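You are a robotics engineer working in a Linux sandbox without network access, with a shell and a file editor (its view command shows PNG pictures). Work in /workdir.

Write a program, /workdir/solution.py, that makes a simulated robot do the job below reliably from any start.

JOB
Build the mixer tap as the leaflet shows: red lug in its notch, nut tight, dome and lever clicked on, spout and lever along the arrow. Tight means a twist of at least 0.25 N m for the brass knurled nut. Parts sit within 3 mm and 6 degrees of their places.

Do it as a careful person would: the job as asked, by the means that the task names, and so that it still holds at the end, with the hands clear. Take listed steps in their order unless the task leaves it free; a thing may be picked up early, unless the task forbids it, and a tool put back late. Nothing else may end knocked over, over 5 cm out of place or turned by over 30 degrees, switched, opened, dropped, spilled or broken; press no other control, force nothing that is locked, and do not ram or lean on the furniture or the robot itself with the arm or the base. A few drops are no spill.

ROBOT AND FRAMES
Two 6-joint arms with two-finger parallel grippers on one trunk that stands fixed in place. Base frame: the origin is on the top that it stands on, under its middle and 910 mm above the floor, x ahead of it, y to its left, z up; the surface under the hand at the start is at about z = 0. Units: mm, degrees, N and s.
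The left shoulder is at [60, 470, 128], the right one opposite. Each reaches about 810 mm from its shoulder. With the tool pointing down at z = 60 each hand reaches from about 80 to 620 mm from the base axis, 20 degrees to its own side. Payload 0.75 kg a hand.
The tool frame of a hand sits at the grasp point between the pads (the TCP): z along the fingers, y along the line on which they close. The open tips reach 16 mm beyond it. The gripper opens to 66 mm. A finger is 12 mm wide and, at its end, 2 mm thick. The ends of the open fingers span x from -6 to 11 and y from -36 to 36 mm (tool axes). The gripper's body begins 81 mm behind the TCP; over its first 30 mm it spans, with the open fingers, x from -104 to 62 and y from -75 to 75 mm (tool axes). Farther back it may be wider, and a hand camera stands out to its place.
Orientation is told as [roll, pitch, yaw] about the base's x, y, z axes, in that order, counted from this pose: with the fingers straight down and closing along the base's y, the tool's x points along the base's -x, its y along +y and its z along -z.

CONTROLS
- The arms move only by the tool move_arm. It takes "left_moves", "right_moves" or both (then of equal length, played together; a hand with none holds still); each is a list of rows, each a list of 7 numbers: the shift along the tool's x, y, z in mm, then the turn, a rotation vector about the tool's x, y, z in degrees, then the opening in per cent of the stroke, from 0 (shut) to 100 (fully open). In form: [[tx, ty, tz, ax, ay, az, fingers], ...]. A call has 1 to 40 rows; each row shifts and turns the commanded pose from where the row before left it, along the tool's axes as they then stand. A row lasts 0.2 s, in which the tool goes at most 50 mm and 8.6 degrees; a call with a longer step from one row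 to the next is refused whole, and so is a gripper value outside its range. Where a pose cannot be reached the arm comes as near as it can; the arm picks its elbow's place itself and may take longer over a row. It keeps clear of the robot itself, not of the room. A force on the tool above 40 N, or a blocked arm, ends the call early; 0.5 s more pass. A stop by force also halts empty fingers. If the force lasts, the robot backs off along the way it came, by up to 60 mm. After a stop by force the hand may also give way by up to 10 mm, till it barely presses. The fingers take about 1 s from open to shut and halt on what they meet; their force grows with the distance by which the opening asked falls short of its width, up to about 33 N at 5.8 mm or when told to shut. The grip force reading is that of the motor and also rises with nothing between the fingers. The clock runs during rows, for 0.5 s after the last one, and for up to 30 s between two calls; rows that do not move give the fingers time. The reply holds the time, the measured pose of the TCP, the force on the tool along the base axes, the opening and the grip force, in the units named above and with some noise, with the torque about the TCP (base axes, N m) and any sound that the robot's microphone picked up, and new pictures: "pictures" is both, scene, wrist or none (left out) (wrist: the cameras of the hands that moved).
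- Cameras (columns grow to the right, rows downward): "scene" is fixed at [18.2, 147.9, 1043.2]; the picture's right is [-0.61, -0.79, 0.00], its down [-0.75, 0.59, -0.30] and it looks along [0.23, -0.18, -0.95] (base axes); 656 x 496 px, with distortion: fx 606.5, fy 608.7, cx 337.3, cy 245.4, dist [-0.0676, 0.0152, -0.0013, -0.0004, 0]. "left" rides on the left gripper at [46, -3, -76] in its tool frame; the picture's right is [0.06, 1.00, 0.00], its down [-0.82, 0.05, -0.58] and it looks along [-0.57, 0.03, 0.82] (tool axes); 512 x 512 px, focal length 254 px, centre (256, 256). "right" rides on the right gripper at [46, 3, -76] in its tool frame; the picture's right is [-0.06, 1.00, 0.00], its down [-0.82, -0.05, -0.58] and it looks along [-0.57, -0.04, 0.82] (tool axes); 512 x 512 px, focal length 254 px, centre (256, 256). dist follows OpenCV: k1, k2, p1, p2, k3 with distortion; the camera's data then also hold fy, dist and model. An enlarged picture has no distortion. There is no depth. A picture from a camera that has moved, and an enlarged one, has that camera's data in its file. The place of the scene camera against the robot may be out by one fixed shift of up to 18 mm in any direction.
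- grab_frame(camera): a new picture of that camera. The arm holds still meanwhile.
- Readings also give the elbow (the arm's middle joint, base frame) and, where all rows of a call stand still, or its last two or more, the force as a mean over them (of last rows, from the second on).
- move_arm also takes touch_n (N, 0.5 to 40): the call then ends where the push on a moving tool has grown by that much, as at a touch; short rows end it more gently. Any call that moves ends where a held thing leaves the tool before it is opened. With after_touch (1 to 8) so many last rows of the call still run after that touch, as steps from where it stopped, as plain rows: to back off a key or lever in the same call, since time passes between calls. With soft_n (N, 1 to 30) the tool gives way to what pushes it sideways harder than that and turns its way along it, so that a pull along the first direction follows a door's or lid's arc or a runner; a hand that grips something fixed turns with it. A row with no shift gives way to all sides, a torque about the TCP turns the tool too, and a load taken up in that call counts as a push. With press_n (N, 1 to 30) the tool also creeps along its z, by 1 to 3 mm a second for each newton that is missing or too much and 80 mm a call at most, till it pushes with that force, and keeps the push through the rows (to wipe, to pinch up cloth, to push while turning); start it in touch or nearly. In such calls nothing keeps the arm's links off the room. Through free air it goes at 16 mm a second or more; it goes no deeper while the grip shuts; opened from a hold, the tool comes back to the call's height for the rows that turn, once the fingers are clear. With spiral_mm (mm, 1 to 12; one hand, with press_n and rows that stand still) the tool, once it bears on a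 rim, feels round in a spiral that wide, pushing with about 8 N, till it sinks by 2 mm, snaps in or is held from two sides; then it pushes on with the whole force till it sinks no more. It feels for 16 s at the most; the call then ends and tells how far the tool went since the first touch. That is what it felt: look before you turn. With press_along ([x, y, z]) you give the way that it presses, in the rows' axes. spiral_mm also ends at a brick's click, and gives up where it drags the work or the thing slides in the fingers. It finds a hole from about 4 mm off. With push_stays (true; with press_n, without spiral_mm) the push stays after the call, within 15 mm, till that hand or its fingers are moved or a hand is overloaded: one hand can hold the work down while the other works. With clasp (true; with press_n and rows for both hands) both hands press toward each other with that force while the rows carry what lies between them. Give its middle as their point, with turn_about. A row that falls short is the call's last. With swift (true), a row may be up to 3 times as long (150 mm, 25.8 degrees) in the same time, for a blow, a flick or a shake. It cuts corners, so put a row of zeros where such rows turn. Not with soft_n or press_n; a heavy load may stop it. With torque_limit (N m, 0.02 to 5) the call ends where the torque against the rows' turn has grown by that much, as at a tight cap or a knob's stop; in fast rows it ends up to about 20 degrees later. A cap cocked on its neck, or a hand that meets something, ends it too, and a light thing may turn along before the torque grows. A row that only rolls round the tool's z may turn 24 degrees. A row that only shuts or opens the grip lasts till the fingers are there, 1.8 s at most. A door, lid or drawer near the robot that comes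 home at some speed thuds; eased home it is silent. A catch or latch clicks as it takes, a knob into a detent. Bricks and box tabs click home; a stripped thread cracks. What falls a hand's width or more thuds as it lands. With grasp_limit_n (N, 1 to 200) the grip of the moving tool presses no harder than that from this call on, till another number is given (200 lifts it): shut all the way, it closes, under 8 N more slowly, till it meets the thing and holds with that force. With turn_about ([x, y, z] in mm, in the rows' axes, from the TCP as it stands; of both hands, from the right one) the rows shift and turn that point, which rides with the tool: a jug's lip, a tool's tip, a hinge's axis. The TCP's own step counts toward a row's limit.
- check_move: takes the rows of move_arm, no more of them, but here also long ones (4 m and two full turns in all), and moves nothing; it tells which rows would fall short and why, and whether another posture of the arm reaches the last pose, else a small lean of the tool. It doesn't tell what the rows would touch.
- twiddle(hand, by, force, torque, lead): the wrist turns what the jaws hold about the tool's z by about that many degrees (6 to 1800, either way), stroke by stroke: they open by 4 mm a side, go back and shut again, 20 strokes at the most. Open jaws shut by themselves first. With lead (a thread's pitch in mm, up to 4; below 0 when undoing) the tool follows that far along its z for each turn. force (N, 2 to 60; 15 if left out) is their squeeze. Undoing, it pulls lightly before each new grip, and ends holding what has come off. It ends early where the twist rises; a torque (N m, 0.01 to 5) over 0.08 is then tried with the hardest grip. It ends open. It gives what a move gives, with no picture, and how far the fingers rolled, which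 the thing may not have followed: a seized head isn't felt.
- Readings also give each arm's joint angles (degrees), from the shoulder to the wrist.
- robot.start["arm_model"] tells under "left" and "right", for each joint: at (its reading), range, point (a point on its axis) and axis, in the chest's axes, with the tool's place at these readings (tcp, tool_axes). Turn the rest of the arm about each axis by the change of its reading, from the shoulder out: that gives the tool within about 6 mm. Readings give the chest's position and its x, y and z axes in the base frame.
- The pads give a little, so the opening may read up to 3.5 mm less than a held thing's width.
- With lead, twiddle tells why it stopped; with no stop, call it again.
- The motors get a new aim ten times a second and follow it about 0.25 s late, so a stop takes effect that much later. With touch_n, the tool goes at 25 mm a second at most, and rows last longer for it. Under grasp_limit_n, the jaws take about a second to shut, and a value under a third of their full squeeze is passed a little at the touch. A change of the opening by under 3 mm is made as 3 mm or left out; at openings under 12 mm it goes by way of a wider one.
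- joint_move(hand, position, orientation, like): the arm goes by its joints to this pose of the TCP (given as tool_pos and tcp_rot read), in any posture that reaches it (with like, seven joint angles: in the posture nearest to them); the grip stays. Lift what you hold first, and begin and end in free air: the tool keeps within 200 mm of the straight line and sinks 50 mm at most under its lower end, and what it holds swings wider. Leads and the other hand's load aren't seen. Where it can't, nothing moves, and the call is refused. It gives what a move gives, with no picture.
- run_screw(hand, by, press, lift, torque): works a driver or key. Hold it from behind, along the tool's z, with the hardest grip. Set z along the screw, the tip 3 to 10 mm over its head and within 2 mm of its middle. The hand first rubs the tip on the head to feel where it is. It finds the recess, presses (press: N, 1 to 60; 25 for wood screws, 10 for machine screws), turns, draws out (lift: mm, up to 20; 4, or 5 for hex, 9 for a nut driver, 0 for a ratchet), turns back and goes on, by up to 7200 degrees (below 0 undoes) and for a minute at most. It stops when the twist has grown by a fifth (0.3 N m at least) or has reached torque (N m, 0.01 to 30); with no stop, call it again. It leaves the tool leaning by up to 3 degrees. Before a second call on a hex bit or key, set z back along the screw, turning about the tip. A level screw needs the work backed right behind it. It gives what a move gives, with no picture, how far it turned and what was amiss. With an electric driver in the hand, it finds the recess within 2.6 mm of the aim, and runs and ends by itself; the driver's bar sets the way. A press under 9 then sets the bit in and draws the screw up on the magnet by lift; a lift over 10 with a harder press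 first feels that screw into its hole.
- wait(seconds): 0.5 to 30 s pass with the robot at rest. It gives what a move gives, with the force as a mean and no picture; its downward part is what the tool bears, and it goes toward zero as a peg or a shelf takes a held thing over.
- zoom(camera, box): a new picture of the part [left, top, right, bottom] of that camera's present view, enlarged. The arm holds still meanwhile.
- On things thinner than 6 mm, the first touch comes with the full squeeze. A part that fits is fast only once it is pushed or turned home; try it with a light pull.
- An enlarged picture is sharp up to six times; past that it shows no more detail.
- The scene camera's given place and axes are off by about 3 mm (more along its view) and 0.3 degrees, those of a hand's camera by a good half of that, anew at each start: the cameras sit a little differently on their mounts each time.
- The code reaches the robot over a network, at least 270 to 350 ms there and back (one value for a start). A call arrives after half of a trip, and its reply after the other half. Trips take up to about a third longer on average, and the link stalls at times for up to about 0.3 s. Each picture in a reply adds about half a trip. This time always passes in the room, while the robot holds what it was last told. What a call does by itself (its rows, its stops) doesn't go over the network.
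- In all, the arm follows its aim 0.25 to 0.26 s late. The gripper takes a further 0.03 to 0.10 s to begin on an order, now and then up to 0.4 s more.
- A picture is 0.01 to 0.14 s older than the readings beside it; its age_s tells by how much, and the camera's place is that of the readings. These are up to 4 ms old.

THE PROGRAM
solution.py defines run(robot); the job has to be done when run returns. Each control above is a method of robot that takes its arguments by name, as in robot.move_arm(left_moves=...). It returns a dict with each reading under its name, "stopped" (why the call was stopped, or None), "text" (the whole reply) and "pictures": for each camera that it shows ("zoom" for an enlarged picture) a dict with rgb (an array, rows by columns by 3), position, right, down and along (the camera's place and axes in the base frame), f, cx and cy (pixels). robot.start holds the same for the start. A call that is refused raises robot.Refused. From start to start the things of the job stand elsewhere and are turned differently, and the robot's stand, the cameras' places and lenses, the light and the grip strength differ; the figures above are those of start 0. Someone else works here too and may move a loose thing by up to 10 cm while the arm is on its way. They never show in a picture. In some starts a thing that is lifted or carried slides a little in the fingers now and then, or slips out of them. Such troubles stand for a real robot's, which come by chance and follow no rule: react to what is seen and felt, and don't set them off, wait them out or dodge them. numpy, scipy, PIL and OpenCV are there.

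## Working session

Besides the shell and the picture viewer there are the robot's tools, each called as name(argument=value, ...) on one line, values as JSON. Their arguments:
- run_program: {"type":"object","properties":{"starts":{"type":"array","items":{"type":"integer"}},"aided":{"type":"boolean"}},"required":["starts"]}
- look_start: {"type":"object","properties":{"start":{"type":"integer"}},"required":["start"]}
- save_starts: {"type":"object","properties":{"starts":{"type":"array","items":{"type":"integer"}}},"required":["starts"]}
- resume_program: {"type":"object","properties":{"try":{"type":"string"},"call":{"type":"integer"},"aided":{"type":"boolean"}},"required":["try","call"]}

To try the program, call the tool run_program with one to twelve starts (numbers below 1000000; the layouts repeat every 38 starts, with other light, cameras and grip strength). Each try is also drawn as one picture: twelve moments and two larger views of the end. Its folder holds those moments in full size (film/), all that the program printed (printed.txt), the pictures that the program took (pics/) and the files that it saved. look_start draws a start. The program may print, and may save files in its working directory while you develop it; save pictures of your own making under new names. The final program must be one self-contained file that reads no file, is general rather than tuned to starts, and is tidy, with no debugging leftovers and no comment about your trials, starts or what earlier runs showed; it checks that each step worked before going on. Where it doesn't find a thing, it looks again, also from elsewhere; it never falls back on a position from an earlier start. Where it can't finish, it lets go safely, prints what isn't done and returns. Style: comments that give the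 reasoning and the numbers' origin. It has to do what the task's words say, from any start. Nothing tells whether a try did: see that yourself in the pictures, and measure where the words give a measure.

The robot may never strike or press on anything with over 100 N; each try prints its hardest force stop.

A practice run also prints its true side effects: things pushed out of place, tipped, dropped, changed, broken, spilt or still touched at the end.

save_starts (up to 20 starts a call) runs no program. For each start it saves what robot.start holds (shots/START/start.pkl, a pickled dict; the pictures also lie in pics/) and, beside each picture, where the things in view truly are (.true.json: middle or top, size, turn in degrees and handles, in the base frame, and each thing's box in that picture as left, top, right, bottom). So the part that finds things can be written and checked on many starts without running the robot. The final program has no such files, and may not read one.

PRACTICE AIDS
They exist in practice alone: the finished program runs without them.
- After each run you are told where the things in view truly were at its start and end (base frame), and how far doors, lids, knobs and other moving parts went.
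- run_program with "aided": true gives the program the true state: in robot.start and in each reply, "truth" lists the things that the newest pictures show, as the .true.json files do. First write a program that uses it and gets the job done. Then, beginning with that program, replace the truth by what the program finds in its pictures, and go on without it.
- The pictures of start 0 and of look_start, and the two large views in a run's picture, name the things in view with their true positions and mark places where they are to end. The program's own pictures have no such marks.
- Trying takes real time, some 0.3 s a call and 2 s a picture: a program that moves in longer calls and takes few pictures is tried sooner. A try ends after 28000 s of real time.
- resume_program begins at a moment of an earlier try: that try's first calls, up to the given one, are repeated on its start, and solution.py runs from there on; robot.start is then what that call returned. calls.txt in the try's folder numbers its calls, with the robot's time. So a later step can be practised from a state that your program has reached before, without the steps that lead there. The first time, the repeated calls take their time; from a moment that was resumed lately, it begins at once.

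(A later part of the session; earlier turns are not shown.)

```bash
cd /workdir; sed -n 380,746p src/k_job.py
```

```text
            hand.barred.append(hand.pose)  # another grasp or heading is chosen next
            raise Trouble(f"the {name} does not go down")
        if by_tube:
            # The spout stays cocked where it is let go, or slides down; the fingers allow for both.
            return self.release(hand, sink=max(self.held(hand)[2, 3] - 30, 0.5))
        if name == "nut":  # its flange may bear on the cartridge's collar, 2 mm short of the thread
            self.press(hand, 6, 5, spiral_mm=2)
        if name in ("dome", "lever") and grasp.cost < 1.5:  # the spout's heading is measured first
            self.click(hand, snaps)
        self.press(hand, 1, 8)
        self.release(hand)

    def hover(self, hand, angle, by_tube):
        """Brings the held part over the tap, sees both in the same posture, and lines them up. With
        a grip on the spout's tube a finger hides most of the tap, which is then first seen from a
        way back."""
        seat = SEATS[hand.load]

        def aim(z):
            tools = [self.on_axis(at, angle) @ inv(hand.hold) for at in (z, max(seat.home, 28))]
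            if hand.swung and Reach(self.room, hand, at_tap=True).cost(tools) == np.inf:
                raise Trouble(f"the {hand.load} has swung too far in the fingers")
            return tools[0]

        def see_block(glimpse):
            view = hand.look(carry(self.poses["block"], TAP_TOP), 5)
            self.refit_block([view], placed(SHAPES[hand.load], hand.pose @ hand.hold), glimpse=glimpse)

        if by_tube:
            above, reach = aim(seat.clear + 20), Reach(self.room, hand)
            spots = [shift(*above[:2, :3] @ (x, 0, z)) @ above
                     for x, z in ((-110, -70), (-76, -68), (-110, -20), (-40, -100), (-50, -45))]
            for spot in [spot for spot in spots if reach.cost([spot], hand.gap) < 12][:1]:
                self.go(hand, spot)
                see_block(False)
        self.go(hand, aim(seat.clear + 12))
        for _ in range(3):
            self.refit_hold(hand)
            see_block(by_tube)
            off = np.hypot(*self.held(hand)[:2, 3])
            hand.settle(aim(seat.clear + 7), 1.2, hand.hold[:3, 3])
            if off < 6:
                break
        hand.settle(aim(seat.meets + 3), 0.8, hand.hold[:3, 3])
        log(' above', untwist(self.held(hand)), txt(hand))  #DBG

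    def hang(self, hand, angle):
        """Slips the spout's ring over the body, and gives whether it is well on. A grip on the tube
        bears little, so it pushes only to feel for the opening; looks tell if the ring goes along."""
        def height():
            self.refit_hold(hand)
            log(' hang', untwist(self.held(hand)), txt(hand))  #DBG
            return self.held(hand)[2, 3]

        hand.line(self.on_axis(90, angle) @ inv(hand.hold), 4)
        self.press(hand, 3, 5)
        if height() > 85:
            self.press(hand, 3, 5, spiral_mm=6)
            if height() > 85:
                return False
        for z in (74, 62):
            if self.held(hand)[2, 3] > z + 4:
                hand.line(self.on_axis(z, angle) @ inv(hand.hold), 5)
                if height() > z + 8:
                    break
        return self.held(hand)[2, 3] < 80

    def sink(self, hand, angle):
        """Lowers the held part with a light push, and gives whether it rests. Where it is held
        up, it feels round for the opening, or turns to and fro for the notch or the stem's square."""
        name, seat = hand.load, SEATS[hand.load]
        rests = seat.rests + 7 * (name == "cartridge" and abs(angle) > 1)  # the lug lies on the rim

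        def above():
            return self.held(hand)[2, 3] - rests

        if self.held(hand)[2, 3] > seat.meets:
            hand.line(self.on_axis(seat.meets - 3, angle) @ inv(hand.hold), 4)
        stalls = 0
        while stalls < 3:
            before = above()
            # A push of 5 N lowers the hand by about 3 mm a row.
            self.press(hand, 5 + 2 * stalls, int(np.clip(before / 3 + 4, 5, 20)))
            stalled = before - above() < 1
            if above() < (4.5 if stalled else 2.5):  # the readings' heights are good to 3 mm
                return True
            stalls += stalled
            if stalled and (name == "cartridge" and above() < 11 or name == "lever" and stalls == 2):
                for turned in (4 * stalls, -8 * stalls, 4 * stalls):
                    self.press(hand, 3, 3 * abs(turned) // 4 + 2, turned=turned)
                    if name == "cartridge" and abs(hand.torque[2]) > 0.3:
                        # The notch holds the lug, with some 4 degrees of play to either side.
                        self.press(hand, 3, 6, turned=-6 * np.sign(turned))
                        return True
            elif stalled:
                self.press(hand, 6, 5, spiral_mm=2 + stalls)
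        return above() < 4.5

    # -- making it fast -------------------------------------------------------------------------
    def click(self, hand, snaps):
        """Pushes the part harder and harder until one more snap has been heard. The pads slide
        down chrome from about 20 N on; then the fingertips on its top get their turn."""
        name, start, hardest = hand.load, self.held(hand), 0.0
        tips = hand.grasp.width == hand.grasp.opening
        down = hand.links.tool(hand.q)[:3, :3].T @ -self.poses["block"][:3, 2]
        for newtons in range(10, 66, 4):
            if hand.snaps > snaps or self.held(hand)[2, 3] < start[2, 3] - 7:  # a click takes 2 mm
                break
            if newtons <= 30:
                self.press(hand, newtons, 6)
            # Beyond what press_n gives, the command is led deeper, up to the robot's stop at 40 N.
            elif hand.move([np.r_[1.5 * down, 0, 0, 0]] + [np.zeros(6)] * 3):
                hardest = 40
                break
            hardest = max(hardest, hand.force[2])
            log('  click', newtons, untwist(self.held(hand)), txt(hand))  #DBG
        # What bears all that the robot can push has clicked before, or stands too high in the next look.
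        if hand.snaps > snaps or tips and hardest > 34:
            self.fast.add(name)
        self.by_tips = name not in self.fast and not tips
        if self.held(hand)[2, 3] < SEATS[name].home - 3:
            hand.hold = inv(hand.pose) @ self.on_axis(SEATS[name].home, yaw(start))

    def push_top(self, name):
        """Clicks a part on with the fingertips."""
        self.by_tips = False
        hand, grasp, _ = choose_stroke(self.room, name, tip_grasps(name), self.poses[name], 0)
        snaps = hand.snaps
        self.take(hand, name, grasp)
        del self.seated[name]
        self.press(hand, 6, 8)
        hand.hold = inv(hand.pose) @ self.poses[name]
        self.click(hand, snaps)
        self.press(hand, 1, 8)
        self.release(hand)

    def arc(self, hand, tool, degrees, lead=0.0, step=7.0):
        """Joint angles that carry this pose of the tool round the tap's axis."""
        block, path = self.poses["block"], [hand.joints]
        for angle in np.linspace(0, degrees, int(abs(degrees) / step) + 2)[1:]:
            about = block @ shift(z=lead * angle / 360) @ turn(Z, angle) @ inv(block)
            path.append(hand.links.solve(about @ tool, path[-1]))
            if hand.links.margin(path[-1]) < 0:
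                raise Trouble("a turn is out of reach")
        return path[1:]

    def push_home(self, name):
        """Takes a part that sits on the tap, swivels it if it is the spout, and clicks it on."""
        angle, degrees = yaw(self.seated[name]), 0.0
        if name == "spout":
            free = self.swivel_room()
            degrees = -min((angle, angle - 360 * np.sign(angle)), key=lambda a: abs(a) + 10 * max(
                a - max(free), min(free) - a, 0))
        options = [grasp for grasp in grasps(name) if grasp.cost < 3]
        hand, grasp, arc = choose_stroke(self.room, name, options, self.on_axis(SEATS[name].home, angle), degrees)
        snaps = hand.snaps
        self.take(hand, name, grasp)
        angle = yaw(self.seated.pop(name))
        # Above its seals the spout turns freely; on them it would drag the block along.
        z = max(self.held(hand)[2, 3], 25 if abs(arc) > 2 else 0)
        hand.settle(self.on_axis(z, angle) @ inv(hand.hold), 2.0, hand.hold[:3, 3])
        if name == "spout":
            hand.follow(self.arc(hand, self.on_axis(z, angle) @ inv(hand.hold), arc, step=3), spin=4, drag=0)
            hand.settle(self.on_axis(z, angle + arc) @ inv(hand.hold), 1.0, hand.hold[:3, 3])
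        if not self.sink(hand, angle + arc):
            raise Trouble(f"the {name} does not go down")
        if arc == degrees:
            self.click(hand, snaps)
        self.press(hand, 1, 8)
        self.release(hand)

    def screw(self):
        """Runs the nut down in strokes, clockwise, and tightens it. Before each new grip the nut is
        seen afresh, so that the fingers close round it and do not drag the block."""
        self.note("nut", self.poses["block"] @ shift(*self.seated["nut"][:3, 3]))
        options = [grasp for grasp in grasps("nut") if grasp.cost < 3]
        hand, grasp, arc = choose_stroke(self.room, "nut", options, self.poses["nut"], -300)
        self.take(hand, "nut", grasp)
        turned = 0.0
        while True:
            self.seated.pop("nut")
            start = self.held(hand)
            tool = self.on_axis(start[2, 3]) @ grasp.tool
            went = self.stroke(hand, tool, arc)
            turned -= went
            log(' stroke', round(went), round(turned), untwist(self.held(hand)), txt(hand))  #DBG
            # From its first thread to its seat the nut takes three turns.
            if "nut" in self.fast or turned > 5 * 360:
                break
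            z = self.held(hand)[2, 3]
            hand.load = None
            hand.grip(STROKE)
            hand.follow(self.arc(hand, self.on_axis(z, went) @ grasp.tool, -went))
            seen = inv(self.poses["block"]) @ self.refit(hand, "nut", self.on_axis(z), 2, 1)
            self.set_block(self.poses["block"] @ shift(*seen[:2, 3]))
            self.note("nut", self.on_axis(seen[2, 3]))
            self.shut(hand, "nut", grasp)
        self.release(hand)

    def stroke(self, hand, tool, arc):
        """One stroke of the nut, slow enough that the stop on torque comes within 0.5 N m. Gives
        how far it went."""
        def resistance():
            return hand.torque @ self.poses["block"][:3, 2]

        went, first = 0.0, yaw(self.held(hand))
        while went > arc + 2:
            block = self.poses["block"]
            here = block @ shift(z=PITCH * went / 360) @ turn(Z, went) @ inv(block) @ tool
            part = max(arc - went, -75)
            stopped = hand.follow(self.arc(hand, here, part, PITCH, 2.4), drag=0, torque_limit=0.2)
            self.check_grip(hand)
            went += wrap(yaw(self.held(hand)) - first - went)
            log('  turned', round(went, 1), stopped, resistance(), untwist(self.held(hand))[:3], txt(hand))  #DBG
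            if stopped or resistance() > 0.25:
                # The wrist gives a degree for 0.14 N m. If it is the seat, the hand stays behind.
                before = yaw(self.held(hand))
                for _ in range(14):
                    if resistance() > TIGHT:
                        print(f"The nut is tight at {resistance():.2f} N m.")
                        self.fast.add("nut")
                        return went
                    if wrap(before - yaw(self.held(hand))) > 5:
                        break
                    hand.follow(self.arc(hand, hand.pose, -1.0))
                    log('   step', round(wrap(yaw(self.held(hand)) - first), 2), resistance(), txt(hand))  #DBG
                went += wrap(yaw(self.held(hand)) - first - went)
            if part > -75 and not stopped:
                break
        return went

    # -- the whole ------------------------------------------------------------------------------
    def advance(self, name):
        """One step toward having this part home, and a look at what came of it."""
        self.attempt = None
        if name not in self.poses:
            return self.find(name)
        if name not in self.seated or not self.engaged(name, self.seated[name]):
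            self.mount(name)
        elif self.by_tips and (name != "spout" or abs(yaw(self.seated[name])) < 3):
            self.push_top(name)
        elif name == "nut":
            self.screw()
        elif name == "cartridge":
            self.mount(name)
        else:
            self.push_home(name)
        self.look_at(name)

    def find(self, name):
        """Finds a part that has been moved or has fallen: near its last place, on the tap, all over."""
        if self.last_seen is None or not self.search_near(name, self.last_seen):
            self.troubles += 1
            self.note(name, self.on_axis(SEATS[name].rests))
            self.look_at(name)
            if name not in self.poses:
                self.search_all(name)
        self.note(name, self.poses[name])

    def look_at(self, name):
        """Looks where the part is believed to be, and forgets that place if it is not there."""
        if name in self.poses:
            self.last_seen = middle_of(name, self.poses[name])
        if name in self.seated:
            seat = self.seated[name]
            self.check(name)
            if name in self.fast:
                self.confirm_fast(name, seat)
        elif name in self.poses:
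            self.fast.discard(name)
            self.inspect(name, [self.poses[name]])

    def confirm_fast(self, name, seat):
        """Chrome can deceive, so it takes three looks from different sides to overrule a click or a twist."""
        for _ in range(2):
            if not self.is_home(name):
                self.troubles += 1
                self.note(name, self.poses["block"] @ seat)
                self.check(name)
        if not self.is_home(name):
            self.fast.discard(name)
            if name in self.seated and self.seated[name][2, 3] < SEATS[name].home + 6:
                raise Lost(f"the {name} has clicked on askew")

    def let_go(self):
        """Frees the hands after a trouble. A part that is still held stays on the tap if it is
        well on, and otherwise goes back to where it was taken."""
        for hand in self.hands:
            name = hand.load
            if name:
                pose, seat = hand.pose @ hand.hold, self.held(hand)
                over_tap = np.hypot(*seat[:2, 3]) < 8
                moved = pose[:3, 3] - self.poses[name][:3, 3]
                if hand.gap < max(hand.grasp.width - 12, 1):  # it has slipped out, and lies somewhere below
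                    print(f"The {name} is not in the fingers.")
                    log('DROP', name, middle_of(name, pose).round())  #DBG
                    hand.load, self.last_seen = None, middle_of(name, pose)
                    if over_tap:
                        self.note(name, pose)
                    elif np.linalg.norm(moved) > 45:
                        del self.poses[name]
                        hand.opening = STROKE  # in free air; open fingers hide less in the search
                elif over_tap and seat[2, 3] < SEATS[name].meets - 6 or np.linalg.norm(moved) < 8:
                    hand.press(-Z, 1, 8)
                    self.release(hand)
                    continue
                else:
                    hand.rise(20)
                    self.put_back(hand)
                    continue
            if not self.parked(hand):
                hand.grip(max(hand.opening, hand.gap + 10) if hand.opening < STROKE - 10 else STROKE)
                self.back_off(hand)

    def build(self, name):
        trouble, self.troubles, self.by_tips, self.last_seen = None, 0, False, None
        for hand in self.hands:
            hand.barred.clear()
        for self.tries in range(30):
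            try:
                if trouble:
                    log('TROUBLE', repr(trouble))  #DBG
                    self.let_go()
                    self.recover(name, trouble)
                    trouble = None
                if self.is_home(name):
                    return
                self.advance(name)
            except (Trouble, self.robot.Refused) as error:
                log(traceback.format_exc(limit=-3))  #DBG
                print(f"Trying again: {error}.")
                trouble = error
        raise Lost(f"the {name} is not home")

    def recover(self, name, trouble):
        """Bars the grasp that has failed, and looks again at whatever may have changed."""
        self.troubles += 1
        if self.attempt:
            self.attempt[0].barred.append(self.attempt[1])
        if isinstance(trouble, Missing) and trouble.args[0] == "block":
            self.find_block(min(self.hands, key=self.parked))
            self.refit_block(self.close_views(carry(self.poses["block"], TAP_TOP), 260, ["block", *self.seated]), [])
        self.look_at(name)

    def run(self):
        self.map_room(self.calibrate())
        for name in SEATS:
            log('=====', name, self.hands[0].reply['time_s'], self.hands[1].reply['time_s'])  #DBG
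            self.build(name)


def run(robot):
    job = Job(robot)
    try:
        job.run()
        print("The tap is built.")
    except Exception as error:  # whatever the cause, the hands still have to let go and get clear
        log(traceback.format_exc())  #DBG
        print(f"Stopped: {error}. Not done: {', '.join(name for name in SEATS if not job.is_home(name))}.")
    for _ in range(5):
        try:
            job.let_go()
            for hand in job.hands:
                job.park(hand)
            return
        except (Trouble, robot.Refused) as error:
            print(f"The hands are not yet clear: {error}.")
```

```bash
cd /workdir; cat src/h_grasp.py src/e_parts.py src/c_fit.py
```

```text
# ---------------------------------------------------------------------------------------------
# Choosing a grasp
# ---------------------------------------------------------------------------------------------
TIPS = np.array([3.4, 0, 16])  # the middle of the fingertips, in the tool's axes
PADS = np.array([1.5, 0, 6])  # and that of the pads
# Width between the pads, and the height of their middle on the part: so high that the fingertips
# stay clear of the spout's tube, the body's rim and the dome; and where it has fallen over.
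GRIPS = {"spout": (54.4, 54, 54), "cartridge": (35.2, 40, 28), "nut": (48.7, 15, 14),
         "dome": (55.2, 32, 24), "lever": (45, 14, 7)}
# The pads let a part swing about the line on which they close from about 0.15 N m on. The spout
# (3 N) is therefore held in line with its tube, or by the tube at its centre of gravity.
BALANCE = 60.0  # mm along the tube

Grasp = namedtuple("Grasp", "cost tool width opening")  # tool: its pose in the part's axes
Way = namedtuple("Way", "cost poses")  # poses of a part, from hovering to set down


def across(height, azimuth, lean):
    """Tool across a part's axis, leaning about the line on which the fingers close. With a lean
    below 0 the fingers point toward the azimuth, away from the camera."""
    return shift(z=height) @ turn(Z, azimuth) @ turn(Y, lean) @ DOWN @ shift(*-PADS)


def serves(name, height, azimuth, lean):
    """Whether the hand keeps off the spout's tube, and off the lever's blade, which it would turn."""
    if name == "lever":
        balls = hand_balls(across(height, azimuth, lean), GRIPS[name][0])
        return (clear_of(SHAPES[name][1:2], balls[:, :3]) - balls[:, 3]).min() > 3
    return name != "spout" or azimuth % 180 == 90 and abs(lean) < 40


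def azimuths(name, pose):
    """Of a round part that lies at this pose, some grasps close exactly level."""
    level = 45 < tilt(pose) < 135 and name in ROUND
    return bearing(pose[2, :2]) * level + np.arange(0, 360, 15)


def grasps(name, pose=np.eye(4)):
    """The grasps across a part's axis that serve on the tap, the most upright ones first."""
    width, height, _ = GRIPS[name]
    return [Grasp((lean / 22) ** 2, across(height, azimuth, lean), width, min(STROKE, width + 22))
            for lean in (0, -8, 10, -16, 20, -25, 32, -35, 45, -45, 55, -55, 65, -65, 78, -78, 90, -90)
            for azimuth in azimuths(name, pose) if serves(name, height, azimuth, lean)]


def loose_grasps(name, pose):
    """The grasps with which a part is only moved about: from any side, and for tight corners also
    with a narrow opening, or by two flat faces."""
    width, height = GRIPS[name][0], GRIPS[name][1 if tilt(pose) < 45 else 2]
    found = [Grasp(cost, across(height, azimuth, lean), width, opening)
             for lean in range(-165, 181, 15) for azimuth in azimuths(name, pose) if serves(name, height, azimuth, lean)
             for cost, opening in ((0, min(STROKE, width + 22)), (4, width + 9))]
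    # The cost, the middle between the faces, the pads' distance from there, and the width.
    faces = {"nut": [(3, shift(z=14), 20, 28)], "dome": [(3, shift(z=27), 22, 54.5)],
             "lever": [(0, BLADE @ shift(out), 2, 5.2) for out in (28, 45)]}.get(name, [])
    for (cost, middle, off, wide), azimuth, side in itertools.product(faces, azimuths(name, pose), (Y, -Y)):
        if name != "lever" or abs(wrap(2 * azimuth)) >= 120:
            tool = middle @ turn(Z, azimuth) @ frame_zx((-off, 0, 0), X, side) @ shift(*-PADS)
            found.append(Grasp(cost, tool, wide, np.clip(wide + 11, 44, STROKE)))
    return found


def tube_grasps():
    """The spout from its side, where the pads' width takes the ring's push. The camera faces the
    ring, and sees it the better the more the fingers point toward it."""
    found = []
    for roll, lean in itertools.product((50, 60, 70, 80, 90, 105), (-30, -20, -10, 0, 12)):
        for side in (1, -1):
            tool = (TUBE @ shift(z=BALANCE) @ turn(Z, side * roll) @ frame_zx((0, 0, 0), X, Z)
                    @ turn(Y, lean) @ shift(*-PADS) @ shift(z=-2))
            found.append(Grasp(2 + ((lean + 25) / 20) ** 2 + ((roll - 70) / 25) ** 2, tool, 19.4, 34))
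    return found


def tip_grasps(name):
    """No grip: the fingertips 4 mm over the part's top, on the middle of its rim."""
    top, opening = {"spout": (54, 48), "dome": (54, 37), "lever": (24, 20)}[name]
    return [Grasp((lean / 14) ** 2, shift(z=top + 4) @ turn(Z, azimuth) @ turn(Y, lean) @ DOWN @ shift(*-TIPS),
                  opening, opening) for lean in (0, -8, 8, -16, 16, -25, 25, -35) for azimuth in range(0, 360, 15)]


class Reach:
    """Costs of tool poses for one hand, by posture and by how tight the room is there."""

    def __init__(self, room, hand, skip=(), floor=BOARD_TOP, at_tap=False, margin=0.0):
        self.hand, self.clearance, self.margin = hand, room.gauge(hand, skip, floor, at_tap), margin
        self.known = {}

    def cost(self, poses, gap=STROKE):
        """The highest cost among poses that follow one another; endless if a joint has to jump."""
        worst, last = 0.0, None
        for pose in poses:
            key = (gap, *np.round(pose[:3].ravel() + 1e-4, 2))
                self.known[key] = self._cost(pose, gap)
            cost, q = self.known[key]
            if cost == np.inf or last is not None and np.abs(q - last).max() > 50:
                return np.inf
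            worst, last = max(worst, cost), q
        return worst

    def _cost(self, pose, gap):
        q = self.hand.links.solve(pose)
        cost = np.inf if self.hand.shuns(pose) else strain(self.hand.links, q)
        if cost < np.inf:
            room = self.clearance(arm_balls(self.hand, q, gap)) - self.margin
            fingers, rest = room[:2 * len(FINGER)].min(), room[2 * len(FINGER):].min()
            cost += np.inf if fingers < 1 or rest < 4 else (
                3 * max(1 - fingers / 8, 0) ** 2 + 4 * max(1 - rest / 30, 0) ** 2)
        return cost, q


def floor_under(name, pose):
    """Height of the board or the top under the place where the part is taken, 2 mm generous."""
    points = carry(pose, skin_of(SHAPES[name][:1]) if name == "cartridge" else SKINS[name])
    place = carry(pose @ TUBE, BALANCE * Z) if name == "spout" else carry(pose, GRIPS[name][1] * Z)
    return np.clip(points[np.linalg.norm((points - place)[:, :2], axis=1) < 45, 2].min(), -12, BOARD_TOP) + 2


def slant_cost(tool):
    """A hand that slants far comes near the top with its body."""
    return (angle_between(tool[:3, 2], -Z) / 35) ** 2 if tool[2, 2] < -0.4 else np.inf


def choose_grasp(room, name, ways, aside):
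    """The least cost, and the (hand, grasp, way) with which the part can be taken where it is
    and brought along one of the ways: onto the tap, or aside."""
    pose, best = room.poses[name], (np.inf, None)
    floor = floor_under(name, pose)
    options = (loose_grasps if aside else grasps)(name, pose) + (tube_grasps() if name == "spout" else [])
    on_tap = np.hypot(*(inv(room.poses["block"]) @ pose)[:2, 3]) < 25
    for hand in room.hands:
        here, there = Reach(room, hand, [name], floor, on_tap), Reach(room, hand, [name], at_tap=not aside)
        for grasp in options:
            tool = pose @ grasp.tool
            cost = grasp.cost + (slant_cost(tool) if aside else 0)
            if cost < best[0] and tool[2, 2] < -0.4:
                cost += here.cost([tool @ shift(z=-45), tool, shift(z=30) @ tool], grasp.opening)
                for way in ways:
                    total = cost + way.cost
                    if aside and total < best[0]:
                        total += slant_cost(way.poses[-1] @ grasp.tool)
                    if total < best[0]:
                        total += there.cost((at @ grasp.tool for at in way.poses), grasp.opening if aside else STROKE)
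                        best = min(best, (total, (hand, grasp, way)), key=lambda found: found[0])
    log('choose', name, 'aside' * aside, best[0], best[1] and (best[1][0].name, best[1][1].width, 'lean', round(angle_between(best[1][1].tool[:3, 2], -Z)), 'way', round(best[1][2].cost, 1)))  #DBG
    return best


def choose_nudge(room, name):
    """The (hand, first pose, last pose) with which the shut fingertips best slide a part out of a
    corner where no grasp has room. They push 12 mm up: lower, a sagging hand would drag what
    bears the part; higher, the part would topple."""
    pose, solids = room.poses[name], room.solids([name])
    points, middle = carry(pose, SKINS[name]), carry(pose, GRIPS[name][2] * Z)
    floor = np.clip(points[:, 2].min(), BOARD_TOP, BLOCK_TOP)
    reaches = [Reach(room, hand, [name], floor - 4) for hand in room.hands]
    steep = sorted((grasp for grasp in loose_grasps(name, pose) if grasp.cost < 4),
                   key=lambda grasp: slant_cost(pose @ grasp.tool))[:24:2]

    def gap(way):  # 15 mm up, where the block counts that stands on feet, but not a top that bears the part
        return clear_of(solids, points + way + 15 * Z).min()

    slides = []
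    for angle, far in itertools.product(range(0, 360, 10), (50, 90, 130, 180)):
        way = far * heading(angle)
        # The top is only known to be there in front of the trunk.
        if (middle + way)[0] > 80 and min(gap(way * k) for k in np.linspace(0, 1, 10)) > min(gap(0 * way), 4) - 2:
            overhead = clear_of(solids, middle + way + np.outer((50, 100, 150), Z)).min()
            taking = min(reach.cost([frame(way) @ pose @ grasp.tool], grasp.opening)
                         for reach in reaches for grasp in steep)
            slides.append((far / 50 + max(130 - overhead, 0) / 12 + 2 * min(taking, 12), angle, way))
    best = np.inf, None
    for along in reaches:
        beside = Reach(room, along.hand, floor=floor)
        for wish, angle, way in sorted(slides, key=lambda slide: slide[0]):
            behind = middle - np.outer(range(0, 200, 3), heading(angle))
            tips = np.r_[behind[np.argmax(clear_of(placed(SHAPES[name], pose), behind) > 16), :2], floor + 12]
            for lean, sway, azimuth in itertools.product((0, -20, 20, -40, 40), (0, -20, 20), range(0, 360, 45)):
                first = frame(tips) @ turn(Z, angle + azimuth) @ turn(Y, lean) @ turn(X, sway) @ DOWN @ shift(*-TIPS)
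                cost = wish + slant_cost(first)
                if cost < best[0]:
                    cost += beside.cost([first @ shift(z=-45), first], 0)
                if cost < best[0]:
                    cost += along.cost((frame(k * way) @ first for k in np.linspace(0, 1, 13)), 0)
                    best = min(best, (cost, (along.hand, first, frame(way) @ first)), key=lambda found: found[0])
    log('nudge', name, best[0], best[1] and (best[1][0].name, 'lean', round(angle_between(best[1][1][:3, 2], -Z)), (best[1][2] - best[1][1])[:2, 3]))  #DBG
    if best[1] is None:
        raise Trouble(f"neither hand can take the {name}")
    return best[1]


def choose_stroke(room, name, options, low, degrees):
    """The (hand, grasp, arc) with which a part on the tap is best taken, brought down to the pose
    low and turned there toward so many degrees. A unit of cost weighs as 12 degrees."""
    best = -np.inf, None
    for hand in room.hands:
        reach = Reach(room, hand, [name], at_tap=True)
        for grasp in options:
            tool = room.poses[name] @ grasp.tool
            cost = reach.cost([tool @ shift(z=-45), tool, low @ grasp.tool], grasp.opening)
            arc = 0.0
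            while cost < np.inf:
                if abs(arc) >= min(abs(degrees), 15):
                    merit = abs(arc) + 60 * (arc == degrees) - 12 * (grasp.cost + cost)
                    best = max(best, (merit, (hand, grasp, arc)), key=lambda found: found[0])
                if arc == degrees:
                    break
                before, arc = arc, arc + np.clip(degrees - arc, -15, 15)
                arc = degrees if abs(arc - degrees) < 1e-6 else arc
                cost = max(cost, reach.cost((low @ turn(Z, a) @ grasp.tool for a in (before, arc)), grasp.opening))
    log('stroke', name, round(degrees), best[0], best[1] and (best[1][0].name, 'lean', angle_between(best[1][1].tool[:3, 2], -Z).round(), 'arc', round(best[1][2])))  #DBG
    if best[1] is None:
        raise Trouble(f"neither hand can reach the {name} on the tap")
    return best[1]
# ---------------------------------------------------------------------------------------------
# The parts, as measured in enlarged pictures from several sides. Each has its origin in the
# middle of its underside and its z along the tap's axis; arrow, spout and blade point along x.
# ---------------------------------------------------------------------------------------------
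def dot(x, y, z, radius):
    return Wire([(x, y, z) + radius * heading(a) for a in range(0, 361, 45)], 2.0, face=Z)


ARROW = [(x, y - 45.4, 0) for x, y in ((115.5, -3.8), (145, -3.8), (145, -13.7), (165.5, 0),
                                       (145, 13.7), (145, 3.8), (115.5, 3.8), (115.5, -3.8))]
TUBE = shift(26, 0, 28.3) @ turn(Y, 90 - 24.9)  # the spout's tube runs along this z
BLADE = shift(22, 0, 22.2) @ turn(Y, -12.1) @ shift(z=-2.6)  # the lever's blade runs along this x
NOZZLE = 185.3  # from the ring's axis
SHEET = turn(Y, 28)  # the leaflet leans back
SHAPES = {
    # The block's origin is on its top, under the brass body; the notch looks along -y.
    "block": [Box((-60, -80, -36.5), (180, 80, 0)), Wire(ARROW, 1.5, face=Z),
              Lathe([(29, 0, .5), (29, 7.2, .7), (27.5, 8.6, .5), (22, 8.61, .5)]),
              Lathe([(22, 8.6, 0), (22, 16.6, .8), (22, 52.8, .8), (22, 64, .3), (21, 65, .5),
                     (21, 92.2, .7), (20.2, 93, .3)],
                    [(0, 8.6, 0), (0, 64.2, 0), (19, 64.21, .5), (19, 93, 1)])],
    "spout": [Lathe([(27.2, 0, 1), (27.2, 54, 1)], [(22.7, 0, 1.2), (22.7, 54, 1.2)], outline=.7),
              Lathe([(9.7, 0, 0), (9.7, 162, 0)], at=TUBE, outline=.7),
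              Lathe([(11.4, 69.5, .8), (11.4, 77.2, .4), (12.7, 79.2, .4), (12.7, 112.7, .8),
                     (9.6, 115.7, .8)], at=shift(NOZZLE), outline=.7)],
    # Barrel with its blue foot, collar, square stem, red lug and the red stripe over it.
    "cartridge": [Lathe([(17.6, 0, .7), (17.6, 12, 1.5), (17.6, 39, .3), (16.6, 40, .3)]),
                  Lathe([(12.1, 40, .6), (12.1, 47.2, .3), (11.3, 48, .3)]),
                  Box((-4.5, -4.5, 48), (4.5, 4.5, 65.2), 1.2),
                  Box((-3.5, -21, 21.5), (3.5, -17, 27.8), 1.5),
                  Box((-2, -17.9, 27.8), (2, -12, 40.3), 1.5)],
    "nut": [Lathe([(24.2, 0, 1), (24.35, 27.4, .6), (23.75, 28, 1)],
                  [(21.9, 0, 1), (21.9, 24.5, 0), (13.45, 24.51, .6), (13.45, 27.5, .7),
                   (13.95, 28, 1)], outline=.7)],
    "dome": [Lathe([(27.6, 0, .7), (27.5, 44, 0), (27.3, 46.2, 0), (23.5, 52.6, 0), (16.01, 54.5, 0)],
                   [(25.3, 0, 1), (25.3, 41.5, 0), (16, 49.5, .6), (16, 54.5, 1.5)], outline=.7)],
    "lever": [Lathe([(22.5, 0, .7), (22.5, 20.9, 1), (19.5, 24, .6)], outline=.4),
              Box((0, -9, -2.6), (76.4, 9, 2.6), at=BLADE),
              dot(8, 5, 24, 2.35), dot(8, -5, 24, 2.35)],
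    # The leaflet with its printed grid; and the room that is kept for it, with that under its
    # fold, 25 mm wider on either side.
    "leaflet": [Box((0, -210, 0), (3, 210, 300), at=SHEET)]
    + [Wire(carry(SHEET, [(0, y, 8), (0, y, 272)])) for y in range(-200, 201, 100)]
    + [Wire(carry(SHEET, [(0, -200, z), (0, 200, z)])) for z in (8, 140, 272)],
    "leaflet's room": [Box((-5, -235, 0), (3, 235, 300), at=SHEET), Box((45, -235, 0), (190, 235, 90))],
    "post": [Box((-20, -20, 0), (20, 20, 68))],  # of the spout's rest
}
ROUND = ("cartridge", "nut", "dome")
SKINS = {name: skin_of(shapes) for name, shapes in SHAPES.items()}
BLOCK_TOP = 66.0


# ---------------------------------------------------------------------------------------------
# Pictures, and fitting a shape's edges to them
# ---------------------------------------------------------------------------------------------
def sample(image, pixels):
    """Image values at pixel coordinates; a pixel's middle is half a unit from its corner."""
    at = (pixels - 0.5).astype(np.float32)
    return cv2.remap(image, at[..., 0], at[..., 1], cv2.INTER_LINEAR,
                     borderMode=cv2.BORDER_REPLICATE)


class View:
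    """A pinhole picture. pose is the camera's (x right, y down, z ahead); free marks the pixels
    that the fingers do not cover."""

    def __init__(self, picture, pose=None):
        self.rgb, self.f = picture["rgb"], float(picture["f"])
        self.centre = np.array([picture["cx"], picture["cy"]], float)
        self.size = np.array(self.rgb.shape[1::-1])
        self.pose = pose if pose is not None else frame_zx(
            picture["position"], picture["along"], picture["right"])
        self.free = np.ones(self.rgb.shape[:2], np.uint8)
        self.slopes = {}

    def project(self, points):
        local = carry(inv(self.pose), points)
        return self.centre + self.f * local[..., :2] / np.maximum(local[..., 2:], 1.0)

    def shows(self, pixels):
        at = np.clip(pixels, 0, self.size - 1).astype(int)
        inside = ((pixels > 2) & (pixels < self.size - 2)).all(-1)
        return inside & (self.free[at[..., 1], at[..., 0]] > 0)

    def without(self, shapes):
        """The same picture with these placed shapes masked, 4 mm generous."""
        view = copy.copy(self)
        view.free = self.free.copy()
        for shape in shapes:
            points = (skin_of([shape])[:, None] + 4 * np.vstack([np.eye(3), -np.eye(3)])).reshape(-1, 3)
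            if carry(inv(self.pose), points)[:, 2].min() > 20:
                cv2.fillConvexPoly(view.free, cv2.convexHull(self.project(points).astype(np.int32)), 0)
        return view

    def slope(self, blur):
        """Gradients of the logarithm of each colour: alike in light and in shadow. The 25 grey
        levels added keep the grain of dark places small. They are kept in thousandths."""
        if blur not in self.slopes:
            smooth = cv2.GaussianBlur(np.log(self.rgb.astype(np.float32) + 25), (0, 0), blur)
            self.slopes[blur] = [np.round(cv2.Sobel(smooth, -1, k, 1 - k, scale=2500 * blur / 8)).astype(np.int16)
                                 for k in (1, 0)]
        return self.slopes[blur]

    def edge_evidence(self, pixels, normals, blur):
        """0 to 1: how clearly an edge runs across these normals. The steps in the wood's grain
        are about 0.02 to 0.05 in the logarithm, those at a part's rim mostly over 0.15."""
        gx, gy = (sample(g, pixels) / np.float32(1000) for g in self.slope(blur))
        nx, ny = normals[..., :1], normals[..., 1:]
        across, along = (np.sqrt((g ** 2).mean(-1)) for g in (gx * nx + gy * ny, gx * ny - gy * nx))
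        step = np.maximum(across - 1.5 * along, 0)
        return step, step ** 2 / (step ** 2 + 0.09 ** 2)


class Fit:
    """A fitted pose; the share of the edges in view that was found (score; weakest is that of the
    shape that fits worst); their length (seen, mm) and their share of all edges that face the
    cameras (shown); and the covariance of a shift and turn in the shapes' own axes."""

    def __init__(self, pose, score=0.0, weakest=0.0, seen=0.0, shown=0.0, cov=None):
        self.pose, self.score, self.weakest, self.seen = pose, score, weakest, seen
        self.cov = np.eye(6) * 1e4 if cov is None else cov
        # For ranking: a blade laid along some straight edge lacks its hub, a scrap in view says little.
        self.merit = np.sqrt(score * weakest * shown)


def _search_lines(shapes, pose, view, reach, step, others):
    """Edges that lie within reach (mm) to either side of the shape's edges. Gives their offsets
    (mm) and strengths, each line's weight, how a twist of the pose moves it, the size of a
    pixel there and the number of its shape; and the weight of all lines, in view or not."""
    camera = inv(pose) @ view.pose
    eye = camera[:3, 3]
    points, tangents, weights, owners = seen_edges(shapes, eye, step)
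    there = carry(pose, points)
    pixels = view.project(there)
    keep = view.shows(pixels) & ((points - eye) @ camera[:3, 2] > 20)
    keep &= ~hidden_by(others, there, view.pose[:3, 3])
    if keep.sum() < 4:
        return None
    across = np.cross(unit(points - eye), tangents)
    weights = weights * np.linalg.norm(across, axis=1)
    points, pixels, across = points[keep], pixels[keep], unit(across[keep])
    in_picture = across @ camera[:3, :2]
    scale = view.f / ((points - eye) @ camera[:3, 2]) / np.linalg.norm(in_picture, axis=1)
    normals = unit(in_picture)
    wide = max(reach * np.median(scale), 2.5)
    blur = 0.9 if wide < 14 else 1.6 if wide < 40 else 2.8
    gap = blur * 0.7
    offsets = np.arange(-np.ceil(wide / gap) - 1, np.ceil(wide / gap) + 2) * gap
    spots = pixels[:, None] + offsets[:, None] * normals[:, None]
    size, evidence = view.edge_evidence(spots, normals[:, None], blur)
    left, mid, right = size[:, :-2], size[:, 1:-1], size[:, 2:]
    strength = evidence[:, 1:-1] * ((mid > left) & (mid >= right) & view.shows(spots[:, 1:-1]))
    peak = offsets[1:-1] + gap * np.clip(
        (right - left) / np.maximum(2 * (2 * mid - left - right), 1e-6), -0.5, 0.5)
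    best = np.argsort(-strength, 1)[:, :5]
    moves = np.hstack([across, np.radians(np.cross(points, across))])
    return (np.take_along_axis(peak, best, 1) / scale[:, None],
            np.take_along_axis(strength, best, 1), weights[keep], moves, 1 / scale, owners[keep], weights)


def fit_shape(shapes, views, start, cov, reach=6.0, step=2.0, others=(), guesses=24, slack=0.12):
    """Fit the pose of the shapes to the views, from a start that is up to reach (mm) off.

    cov is the doubt in the start, as a covariance of a shift and turn in the shapes' axes.
    others are placed shapes that may stand in the way; slack (mm) is how far views may disagree.
    Each search line keeps several edges; many guesses settle among them, the best one goes on."""
    firm = np.linalg.inv(cov)
    random = np.random.default_rng(0)
    pose, result = start, Fit(start)
    reaches = [reach]
    while reaches[-1] > max(1.0, 4 * slack):
        reaches.append(reaches[-1] / 2.2)
    for reach in reaches + reaches[-1:]:
        lines = [_search_lines(shapes, pose, view, reach, step, others) for view in views]
        lines = [found for found in lines if found is not None]
        if not lines:
            return Fit(pose)
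        offset, strength, weight, moves, pixel, owner, whole = (np.concatenate(part) for part in zip(*lines))
        shown = weight.sum() / whole.sum() * len(lines) / len(views)
        # Errors are shared along an edge, so about 12 mm of it count as one measurement.
        weight = weight * step / 12.0
        pull = untwist(inv(pose) @ start)
        loose = firm + (moves.T * weight) @ moves / weight.sum() * 6 / (reach * 0.6) ** 2
        trials = random.multivariate_normal(np.zeros(6), np.linalg.inv(loose),
                                            guesses if reach > 1.0 else 1)
        trials[0] = 0
        for blur in np.geomspace(reach / 3, reach / 8, 6):
            sigma = np.hypot(np.hypot(blur, slack), 0.45 * pixel)
            miss = offset - (trials @ moves.T)[..., None]
            like = strength * np.exp(-0.5 * (miss / sigma[:, None]) ** 2)
            total = like.sum(-1)
            trust = weight / sigma ** 2 / (total + 0.3)
            normal = (moves.T * (trust * total)[:, None]) @ moves + firm
            push = (trust * (like * miss).sum(-1)) @ moves + (pull - trials) @ firm
            merit = (np.log(np.minimum(total, 1) + 0.3) @ weight
                     - 0.5 * (((trials - pull) @ firm) * (trials - pull)).sum(1))
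            trials = trials + np.linalg.solve(normal, push[..., None])[..., 0]
        best = np.argmax(merit)
        pose = pose @ twist(trials[best])
        found, lengths = (12.0 * np.bincount(owner, w) for w in (like[best].max(-1) * weight, weight))
        score = found.sum() / lengths.sum()
        weakest = np.min(found / np.maximum(lengths, 1), where=lengths > 80, initial=score)
        result = Fit(pose, score, weakest, lengths.sum(), shown, np.linalg.inv(normal[best]))
        result.parts=[(round(float(a/max(b,1)),2),int(b)) for a,b in zip(found,lengths)]  #DBG
    return result
```

```bash
cd /workdir; cat dev/dv.py; cat dev/replay.py; cat dev/spot1.py; ls runs/069_start1119 | head; head -c 3000 runs/069_start1119/printed.txt; sed -n 70,135p runs/069_start1119/calls.txt | cut -c1-160
```

```text
import sys,json,pickle,glob,time
for _f in sorted(glob.glob('/workdir/src/[a-y]_*.py')): exec(compile(open(_f).read(),_f,'exec'))
from PIL import Image
np.set_printoptions(precision=2,suppress=True,linewidth=170)
def loadpic(f):
    p=json.load(open(f[:-4]+'.json'))
    for k in('position','right','down','along'): p[k]=np.array(p[k])
    p['rgb']=np.array(Image.open(f).convert('RGB')); return p
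def overlay(view,items,s=1,step=1.0,gamma=.75,text=None,crop=None):
    im=(255*(view.rgb/255.)**gamma).astype(np.uint8)
    im=cv2.resize(im,None,fx=s,fy=s,interpolation=cv2.INTER_CUBIC)
    cols=[(0,255,0),(255,0,255),(0,255,255),(255,255,0),(255,0,0),(80,80,255)]
    allu=[]
    for k,(sh,T) in enumerate(items):
        P,D,w,_=seen_edges(sh,carry(inv(T),view.pose[:3,3]),step)
        u=view.project(carry(T,P));u=u[view.shows(u)]*s;allu.append(u)
        for x,y in u.astype(int): im[y,x]=cols[k%6]
    if crop is not None and len(np.vstack(allu)):
        u=np.vstack(allu);c=(u.min(0)+u.max(0))/2;h=int(max(u.max(0)-u.min(0))/2+20)
        im=np.pad(im,((h,h),(h,h),(0,0)))[int(c[1]):int(c[1])+2*h,int(c[0]):int(c[0])+2*h]
        im=cv2.resize(im,(crop,crop),interpolation=cv2.INTER_AREA)
    im=np.ascontiguousarray(im)
    if text: cv2.putText(im,text,(3,14),0,.5,(0,255,0),1)
    return im
def grid(ims,cols,out):
    h=max(i.shape[0] for i in ims);w=max(i.shape[1] for i in ims)
    W=np.zeros((h*((len(ims)+cols-1)//cols),w*min(cols,len(ims)),3),np.uint8)
    for k,i in enumerate(ims): W[h*(k//cols):h*(k//cols)+i.shape[0],w*(k%cols):w*(k%cols)+i.shape[1]]=i
    Image.fromarray(W).save('/workdir/v/'+out+'.png')
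def start_truth(s):
    T={}
    for c in ('scene','left','right'):
        for t in json.load(open(f'/workdir/shots/{s%38}/pics/000_{c}.true.json'))['things']: T[t['name']]=t
    return T
def lastrun(s): return sorted(glob.glob(f'/workdir/runs/*_start{s}'))[-1]
# replays calibrate() on the pictures of a finished try: replay.py RUNDIR
exec(open('/workdir/dev/dv.py').read())
import os
def log(*a): print(*[round(float(x),2) if isinstance(x,(float,np.floating)) else x for x in a],flush=True)
def keep(*a): pass
def dump(*a): pass
def heard(*a): pass
class Fake:
    Refused=KeyError
    def __init__(s,run):
        n=int(run.split('start')[-1]); s.start=pickle.load(open(f'/workdir/shots/{n}/start.pkl','rb'))
        s.files={h:sorted(glob.glob(f'{run}/pics/*_{h}.png'))[1:] for h in('left','right')}
    def grab_frame(s,camera): return {'pictures':{camera:loadpic(s.files[camera].pop(0))}}
def replay(run,cls=None):
    robot=Fake(run); job=(cls or Job)(robot)
    def go(hand,pose):
        p=loadpic(robot.files[hand.name][0]); st=View(p).pose; off,ax=hand.stated_error
        hand.q=hand.links.solve(frame(st[:3,3]+off,ax@st[:3,:3])@inv(hand.nominal))
    job.go=go; job.park=lambda hand:None
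    return job
if __name__=='__main__':
    job=replay(sys.argv[1]); job.calibrate(); print(untwist(job.poses['block']))
import sys; A=sys.argv[1:]
exec(open('/workdir/dev/replay.py').read().split("if __name__")[0])
def pre(run):
    n=int(run.split('start')[-1])
    return n if os.path.exists(f'/workdir/shots/{n}') else n%38
def load(run,hand,k0,k1,err=np.zeros(6)):
    st=pickle.load(open(f'/workdir/shots/{pre(run)}/start.pkl','rb'))
    class R: start=st
    h=Hand(R,hand); h.stated_error=(np.zeros(3),np.eye(3)); V=[]
    for f in sorted(glob.glob(f'{run}/pics/*_{hand}.png'))[k0:k1]:
        p=loadpic(f); h.q=h.links.solve(View(p).pose@inv(h.nominal)); h.zero=np.zeros(6); v=h.view(p)
        v.q=v.q+err; v.pose=h.links.tool(v.q)@h.mount; V.append(v)
    return h,V
def true_block(run):
    t=start_truth(int(run.split('start')[-1]))['tap body block']; c=t['centre']
    return frame((*c[:2],BLOCK_TOP))@turn(Z,t['yaw'])@shift(-60)
if __name__=='__main__':
  for a in A:
    run,hand=a.split(':'); run=glob.glob(f'/workdir/runs/{run}')[0]
    h,V=load(run,hand,1,6); T=true_block(run); print(run,hand,untwist(T))
    for pose in Ground(V,(-20,-420),(560,420)).peaks('block',[BLOCK_TOP-36.5],FIXTURES,3):
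        fits=[fit_shape(SHAPES['block'],[v],pose,doubt(8,4,inv(pose)@v.pose),reach=16,step=4,guesses=60,slack=.6) for v in best_views(V,pose[:3,3],3)]
        print('  ',untwist(inv(T)@pose)[[0,1,5]],round(sum(f.score*f.seen for f in fits)/(sum(f.seen for f in fits)+300),2),[(round(float(f.score),2),int(f.seen)) for f in fits])
calls.txt
film
film.png
pics
printed.txt
solution.py
Trying again: stopped in row 13 (right hand): the held thing left the tool; the commanded pose is now the measured one.
The spout is not in the fingers.
Trying again: the spout is not where it should be.
Trying again: the spout is not where it should be.
Trying again: the spout is not where it should be.
Trying again: the spout is not where it should be.
Trying again: the spout is not where it should be.
Trying again: the spout is not where it should be.
Trying again: the spout is not where it should be.
Trying again: the spout is not where it should be.
Trying again: the spout is not where it should be.
Trying again: the spout is not where it should be.
Trying again: the spout is not where it should be.
Trying again: the spout is not where it should be.
Trying again: the spout is not where it should be.
Trying again: the spout is not where it should be.
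Trying again: the spout is not where it should be.
The spout is not in the fingers.
Trying again: the spout is not where it should be.
Trying again: the spout is not where it should be.
Trying again: the spout is not where it should be.
Stopped: the spout is not home. Not done: spout, cartridge, nut, dome, lever.
70 248.4 s move_arm
71 249.6 s move_arm
72 250.8 s move_arm
73 252.6 s move_arm
74 254.4 s move_arm
75 254.7 s zoom
76 259.0 s move_arm
77 261.2 s move_arm
78 263.4 s move_arm
79 268.0 s move_arm
80 268.3 s grab_frame
81 270.2 s move_arm
82 270.5 s grab_frame
83 272.6 s move_arm
84 272.9 s grab_frame
85 274.9 s move_arm
86 275.1 s grab_frame
87 277.3 s move_arm
88 277.6 s grab_frame
89 288.3 s move_arm
90 288.6 s zoom
91 292.7 s move_arm
92 293.0 s zoom
93 301.5 s move_arm
94 301.8 s zoom
95 306.5 s move_arm
96 306.8 s zoom
97 315.9 s move_arm
98 316.1 s zoom
99 320.3 s move_arm
100 320.6 s zoom
101 327.8 s move_arm
102 328.1 s zoom
103 333.1 s move_arm
104 333.4 s zoom
105 340.3 s move_arm
106 340.6 s zoom
107 344.2 s move_arm
108 344.4 s zoom
109 354.3 s move_arm
110 354.6 s zoom
111 358.1 s move_arm
112 358.4 s zoom
113 364.4 s move_arm
114 370.0 s move_arm
115 370.3 s zoom
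116 372.0 s move_arm
117 373.1 s move_arm
118 374.3 s move_arm
119 375.5 s move_arm
120 378.1 s move_arm
121 379.3 s move_arm
122 381.1 s move_arm
123 383.5 s move_arm
124 385.1 s move_arm
125 387.3 s move_arm
126 393.5 s move_arm
127 393.8 s zoom
128 398.2 s move_arm
129 398.4 s zoom
130 407.8 s move_arm
131 408.0 s zoom
132 411.6 s move_arm
133 411.9 s zoom
134 416.3 s move_arm
135 416.6 s zoom
```

```bash
cd /workdir; cat dev/chaos.py; cat dev/plan6.py; ls dev; ls runs | tail -20
```

```text
# development only: lets each listed part fall once on its way to the tap, to practise the recovery
DROP={'cartridge':1,'nut':1,'dome':1,'lever':1}
_hover=Job.hover
def hover(self,hand,angle,t):
    n=hand.load
    if DROP.get(n):
        DROP[n]-=1
        rng=np.random.default_rng(int(hand.reply['time_s']*10))
        goal=self.on_axis(SEATS[n].clear+12,angle)@inv(hand.hold);f=rng.uniform(0.1,0.6)
        at=hand.pose[:3,3]*(1-f)+goal[:3,3]*f;at[2]=rng.uniform(130,170)
        reach=Reach(self.room,hand,margin=10)
        for k in range(300):
            P=frame(at)@turn(Z,rng.uniform(0,360))@turn(Y,rng.uniform(-85,85))@turn(X,rng.uniform(-60,60))@DOWN
            if tilt(P@hand.hold)>95-k/4 and reach.cost([P])<6 and clear_of(self.room.solids([n]),carry(P@hand.hold,SKINS[n])).min()>20: break
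        else: P=frame(at,hand.pose[:3,:3])
        self.go(hand,P);log('CHAOS drop',n,at,tilt(P@hand.hold))
        hand.grip(STROKE);hand.line(shift(z=20)@hand.pose@shift(z=-20),10);hand.grip(0)
        raise Trouble('the held thing left the tool')
    return _hover(self,hand,angle,t)
Job.hover=hover
exec(open('/workdir/dev/plan.py').read().split('for s in')[0])
def bend(h,P): return h.links.solve(P)[2]-h.links.crank
rng=np.random.default_rng(int(sys.argv[1]));NOISE=float(sys.argv[2])
for s in (list(map(int,sys.argv[3:])) or range(38)):
    r=R();r.start=pickle.load(open(f'/workdir/shots/{s}/start.pkl','rb'));T={NAMES.get(k,k):v for k,v in start_truth(s).items()}
    j=Job(r);res=[];t0=time.time()
    for n in T:
        if n!='board': j.poses[n+"'s room"*(n=='leaflet')]=guess(n,T[n])[0]@twist(rng.normal(size=6)*NOISE*([2,2,1,.3,.3,1] if n in('block','leaflet') else 1.5))
    j.poses['post']=frame((*T['board']['centre'][:2],9))@turn(Z,T['board']['yaw'])@shift(202,103) if 'board' in T else shift(392,-212,9)
    if T['spout']['tilt']<20: j.poses['post']=j.poses['spout']@shift(NOZZLE)
    for n in SEATS:
        if n in T:
            tag=''
            for k in range(4):
                cc,c=choose_grasp(j.room,n,j.ways_home(n),False)
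                st=n=='lever' and tilt(j.poses[n])<45
                if cc>(6 if st else 12):
                    oc,o=choose_grasp(j.room,n,j.ways_aside(n,j.poses[n]),True)
                    if o is not None and (c is None or (oc<cc-1 if st else oc<cc+3 and not k)):
                        j.poses[n]=o[2].poses[-1];tag+=' A(%.0f>%.0f %s l%.0f w%.0f %s)'%(cc,oc,o[0].name[0],angle_between(o[1].tool[:3,2],-Z),o[1].width,j.poses[n][:2,3].round());continue
                break
            if c is None: res.append(n[:3]+tag+' NONE')
            else:
                b=min(bend(c[0],P@c[1].tool) for P in [j.poses[n],*c[2].poses])
                if b<28 or tag or cc>5.5 and n!='spout': res.append('%s%s %s c%.0f b%.0f l%.0f'%(n[:3],tag,c[0].name[0],cc,b,angle_between(c[1].tool[:3,2],-Z)))
        j.note(n,j.on_axis(SEATS[n].home))
    if res: print(s,'%.0fs'%(time.time()-t0),' | '.join(res),flush=True)
absent.py
absent2.py
base.py
blockfits.pkl
brief.sh
build.sh
chaos.py
chaos2.py
chaos3.py
chaos4.py
clicks.py
close1.py
close2.py
close3.py
close4.py
closeposes.pkl
det0.py
det1.py
det2.py
det3.py
det4.py
det5.py
det6.py
det7.py
det8.py
det9.py
dv.py
ed.py
err2.py
errmodel.py
ev1.py
final.py
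final1.py
final_v1.py
final_v2.py
final_v3.py
final_v4.py
final_v5.py
final_v6.py
geom.py
hooks.py
insp1.py
lay.py
leaf.py
leaf2.py
leaf3.py
leaf4.py
leaf5.py
lg.sh
low1.py
mem.py
mont.py
nudge.py
ortho.py
par.sh
peek.py
plan.py
plan2.py
plan3.py
plan4.py
plan5.py
plan6.py
post1.py
probe2.py
probe3.py
replay.py
rim.py
rim2.py
seat.py
seat2.py
showp.py
spot1.py
spot2.py
spot3.py
spoutonly.py
sum.sh
sv.py
swing1.py
swing2.py
swing3.py
swivel.py
t_close.py
t_common.py
t_fric.py
t_probe.py
t_settle.py
t_survey.py
t_x1.py
tab.py
tips.py
yaws.sh
066_start1108
066_start1109
067_start1077
067_start1078
067_start1082
067_start1083
067_start1091
067_start1108
068_start1110
068_start1111
068_start1112
068_start1113
068_start1114
068_start1115
069_start1116
069_start1117
069_start1118
069_start1119
069_start1120
069_start1121
```

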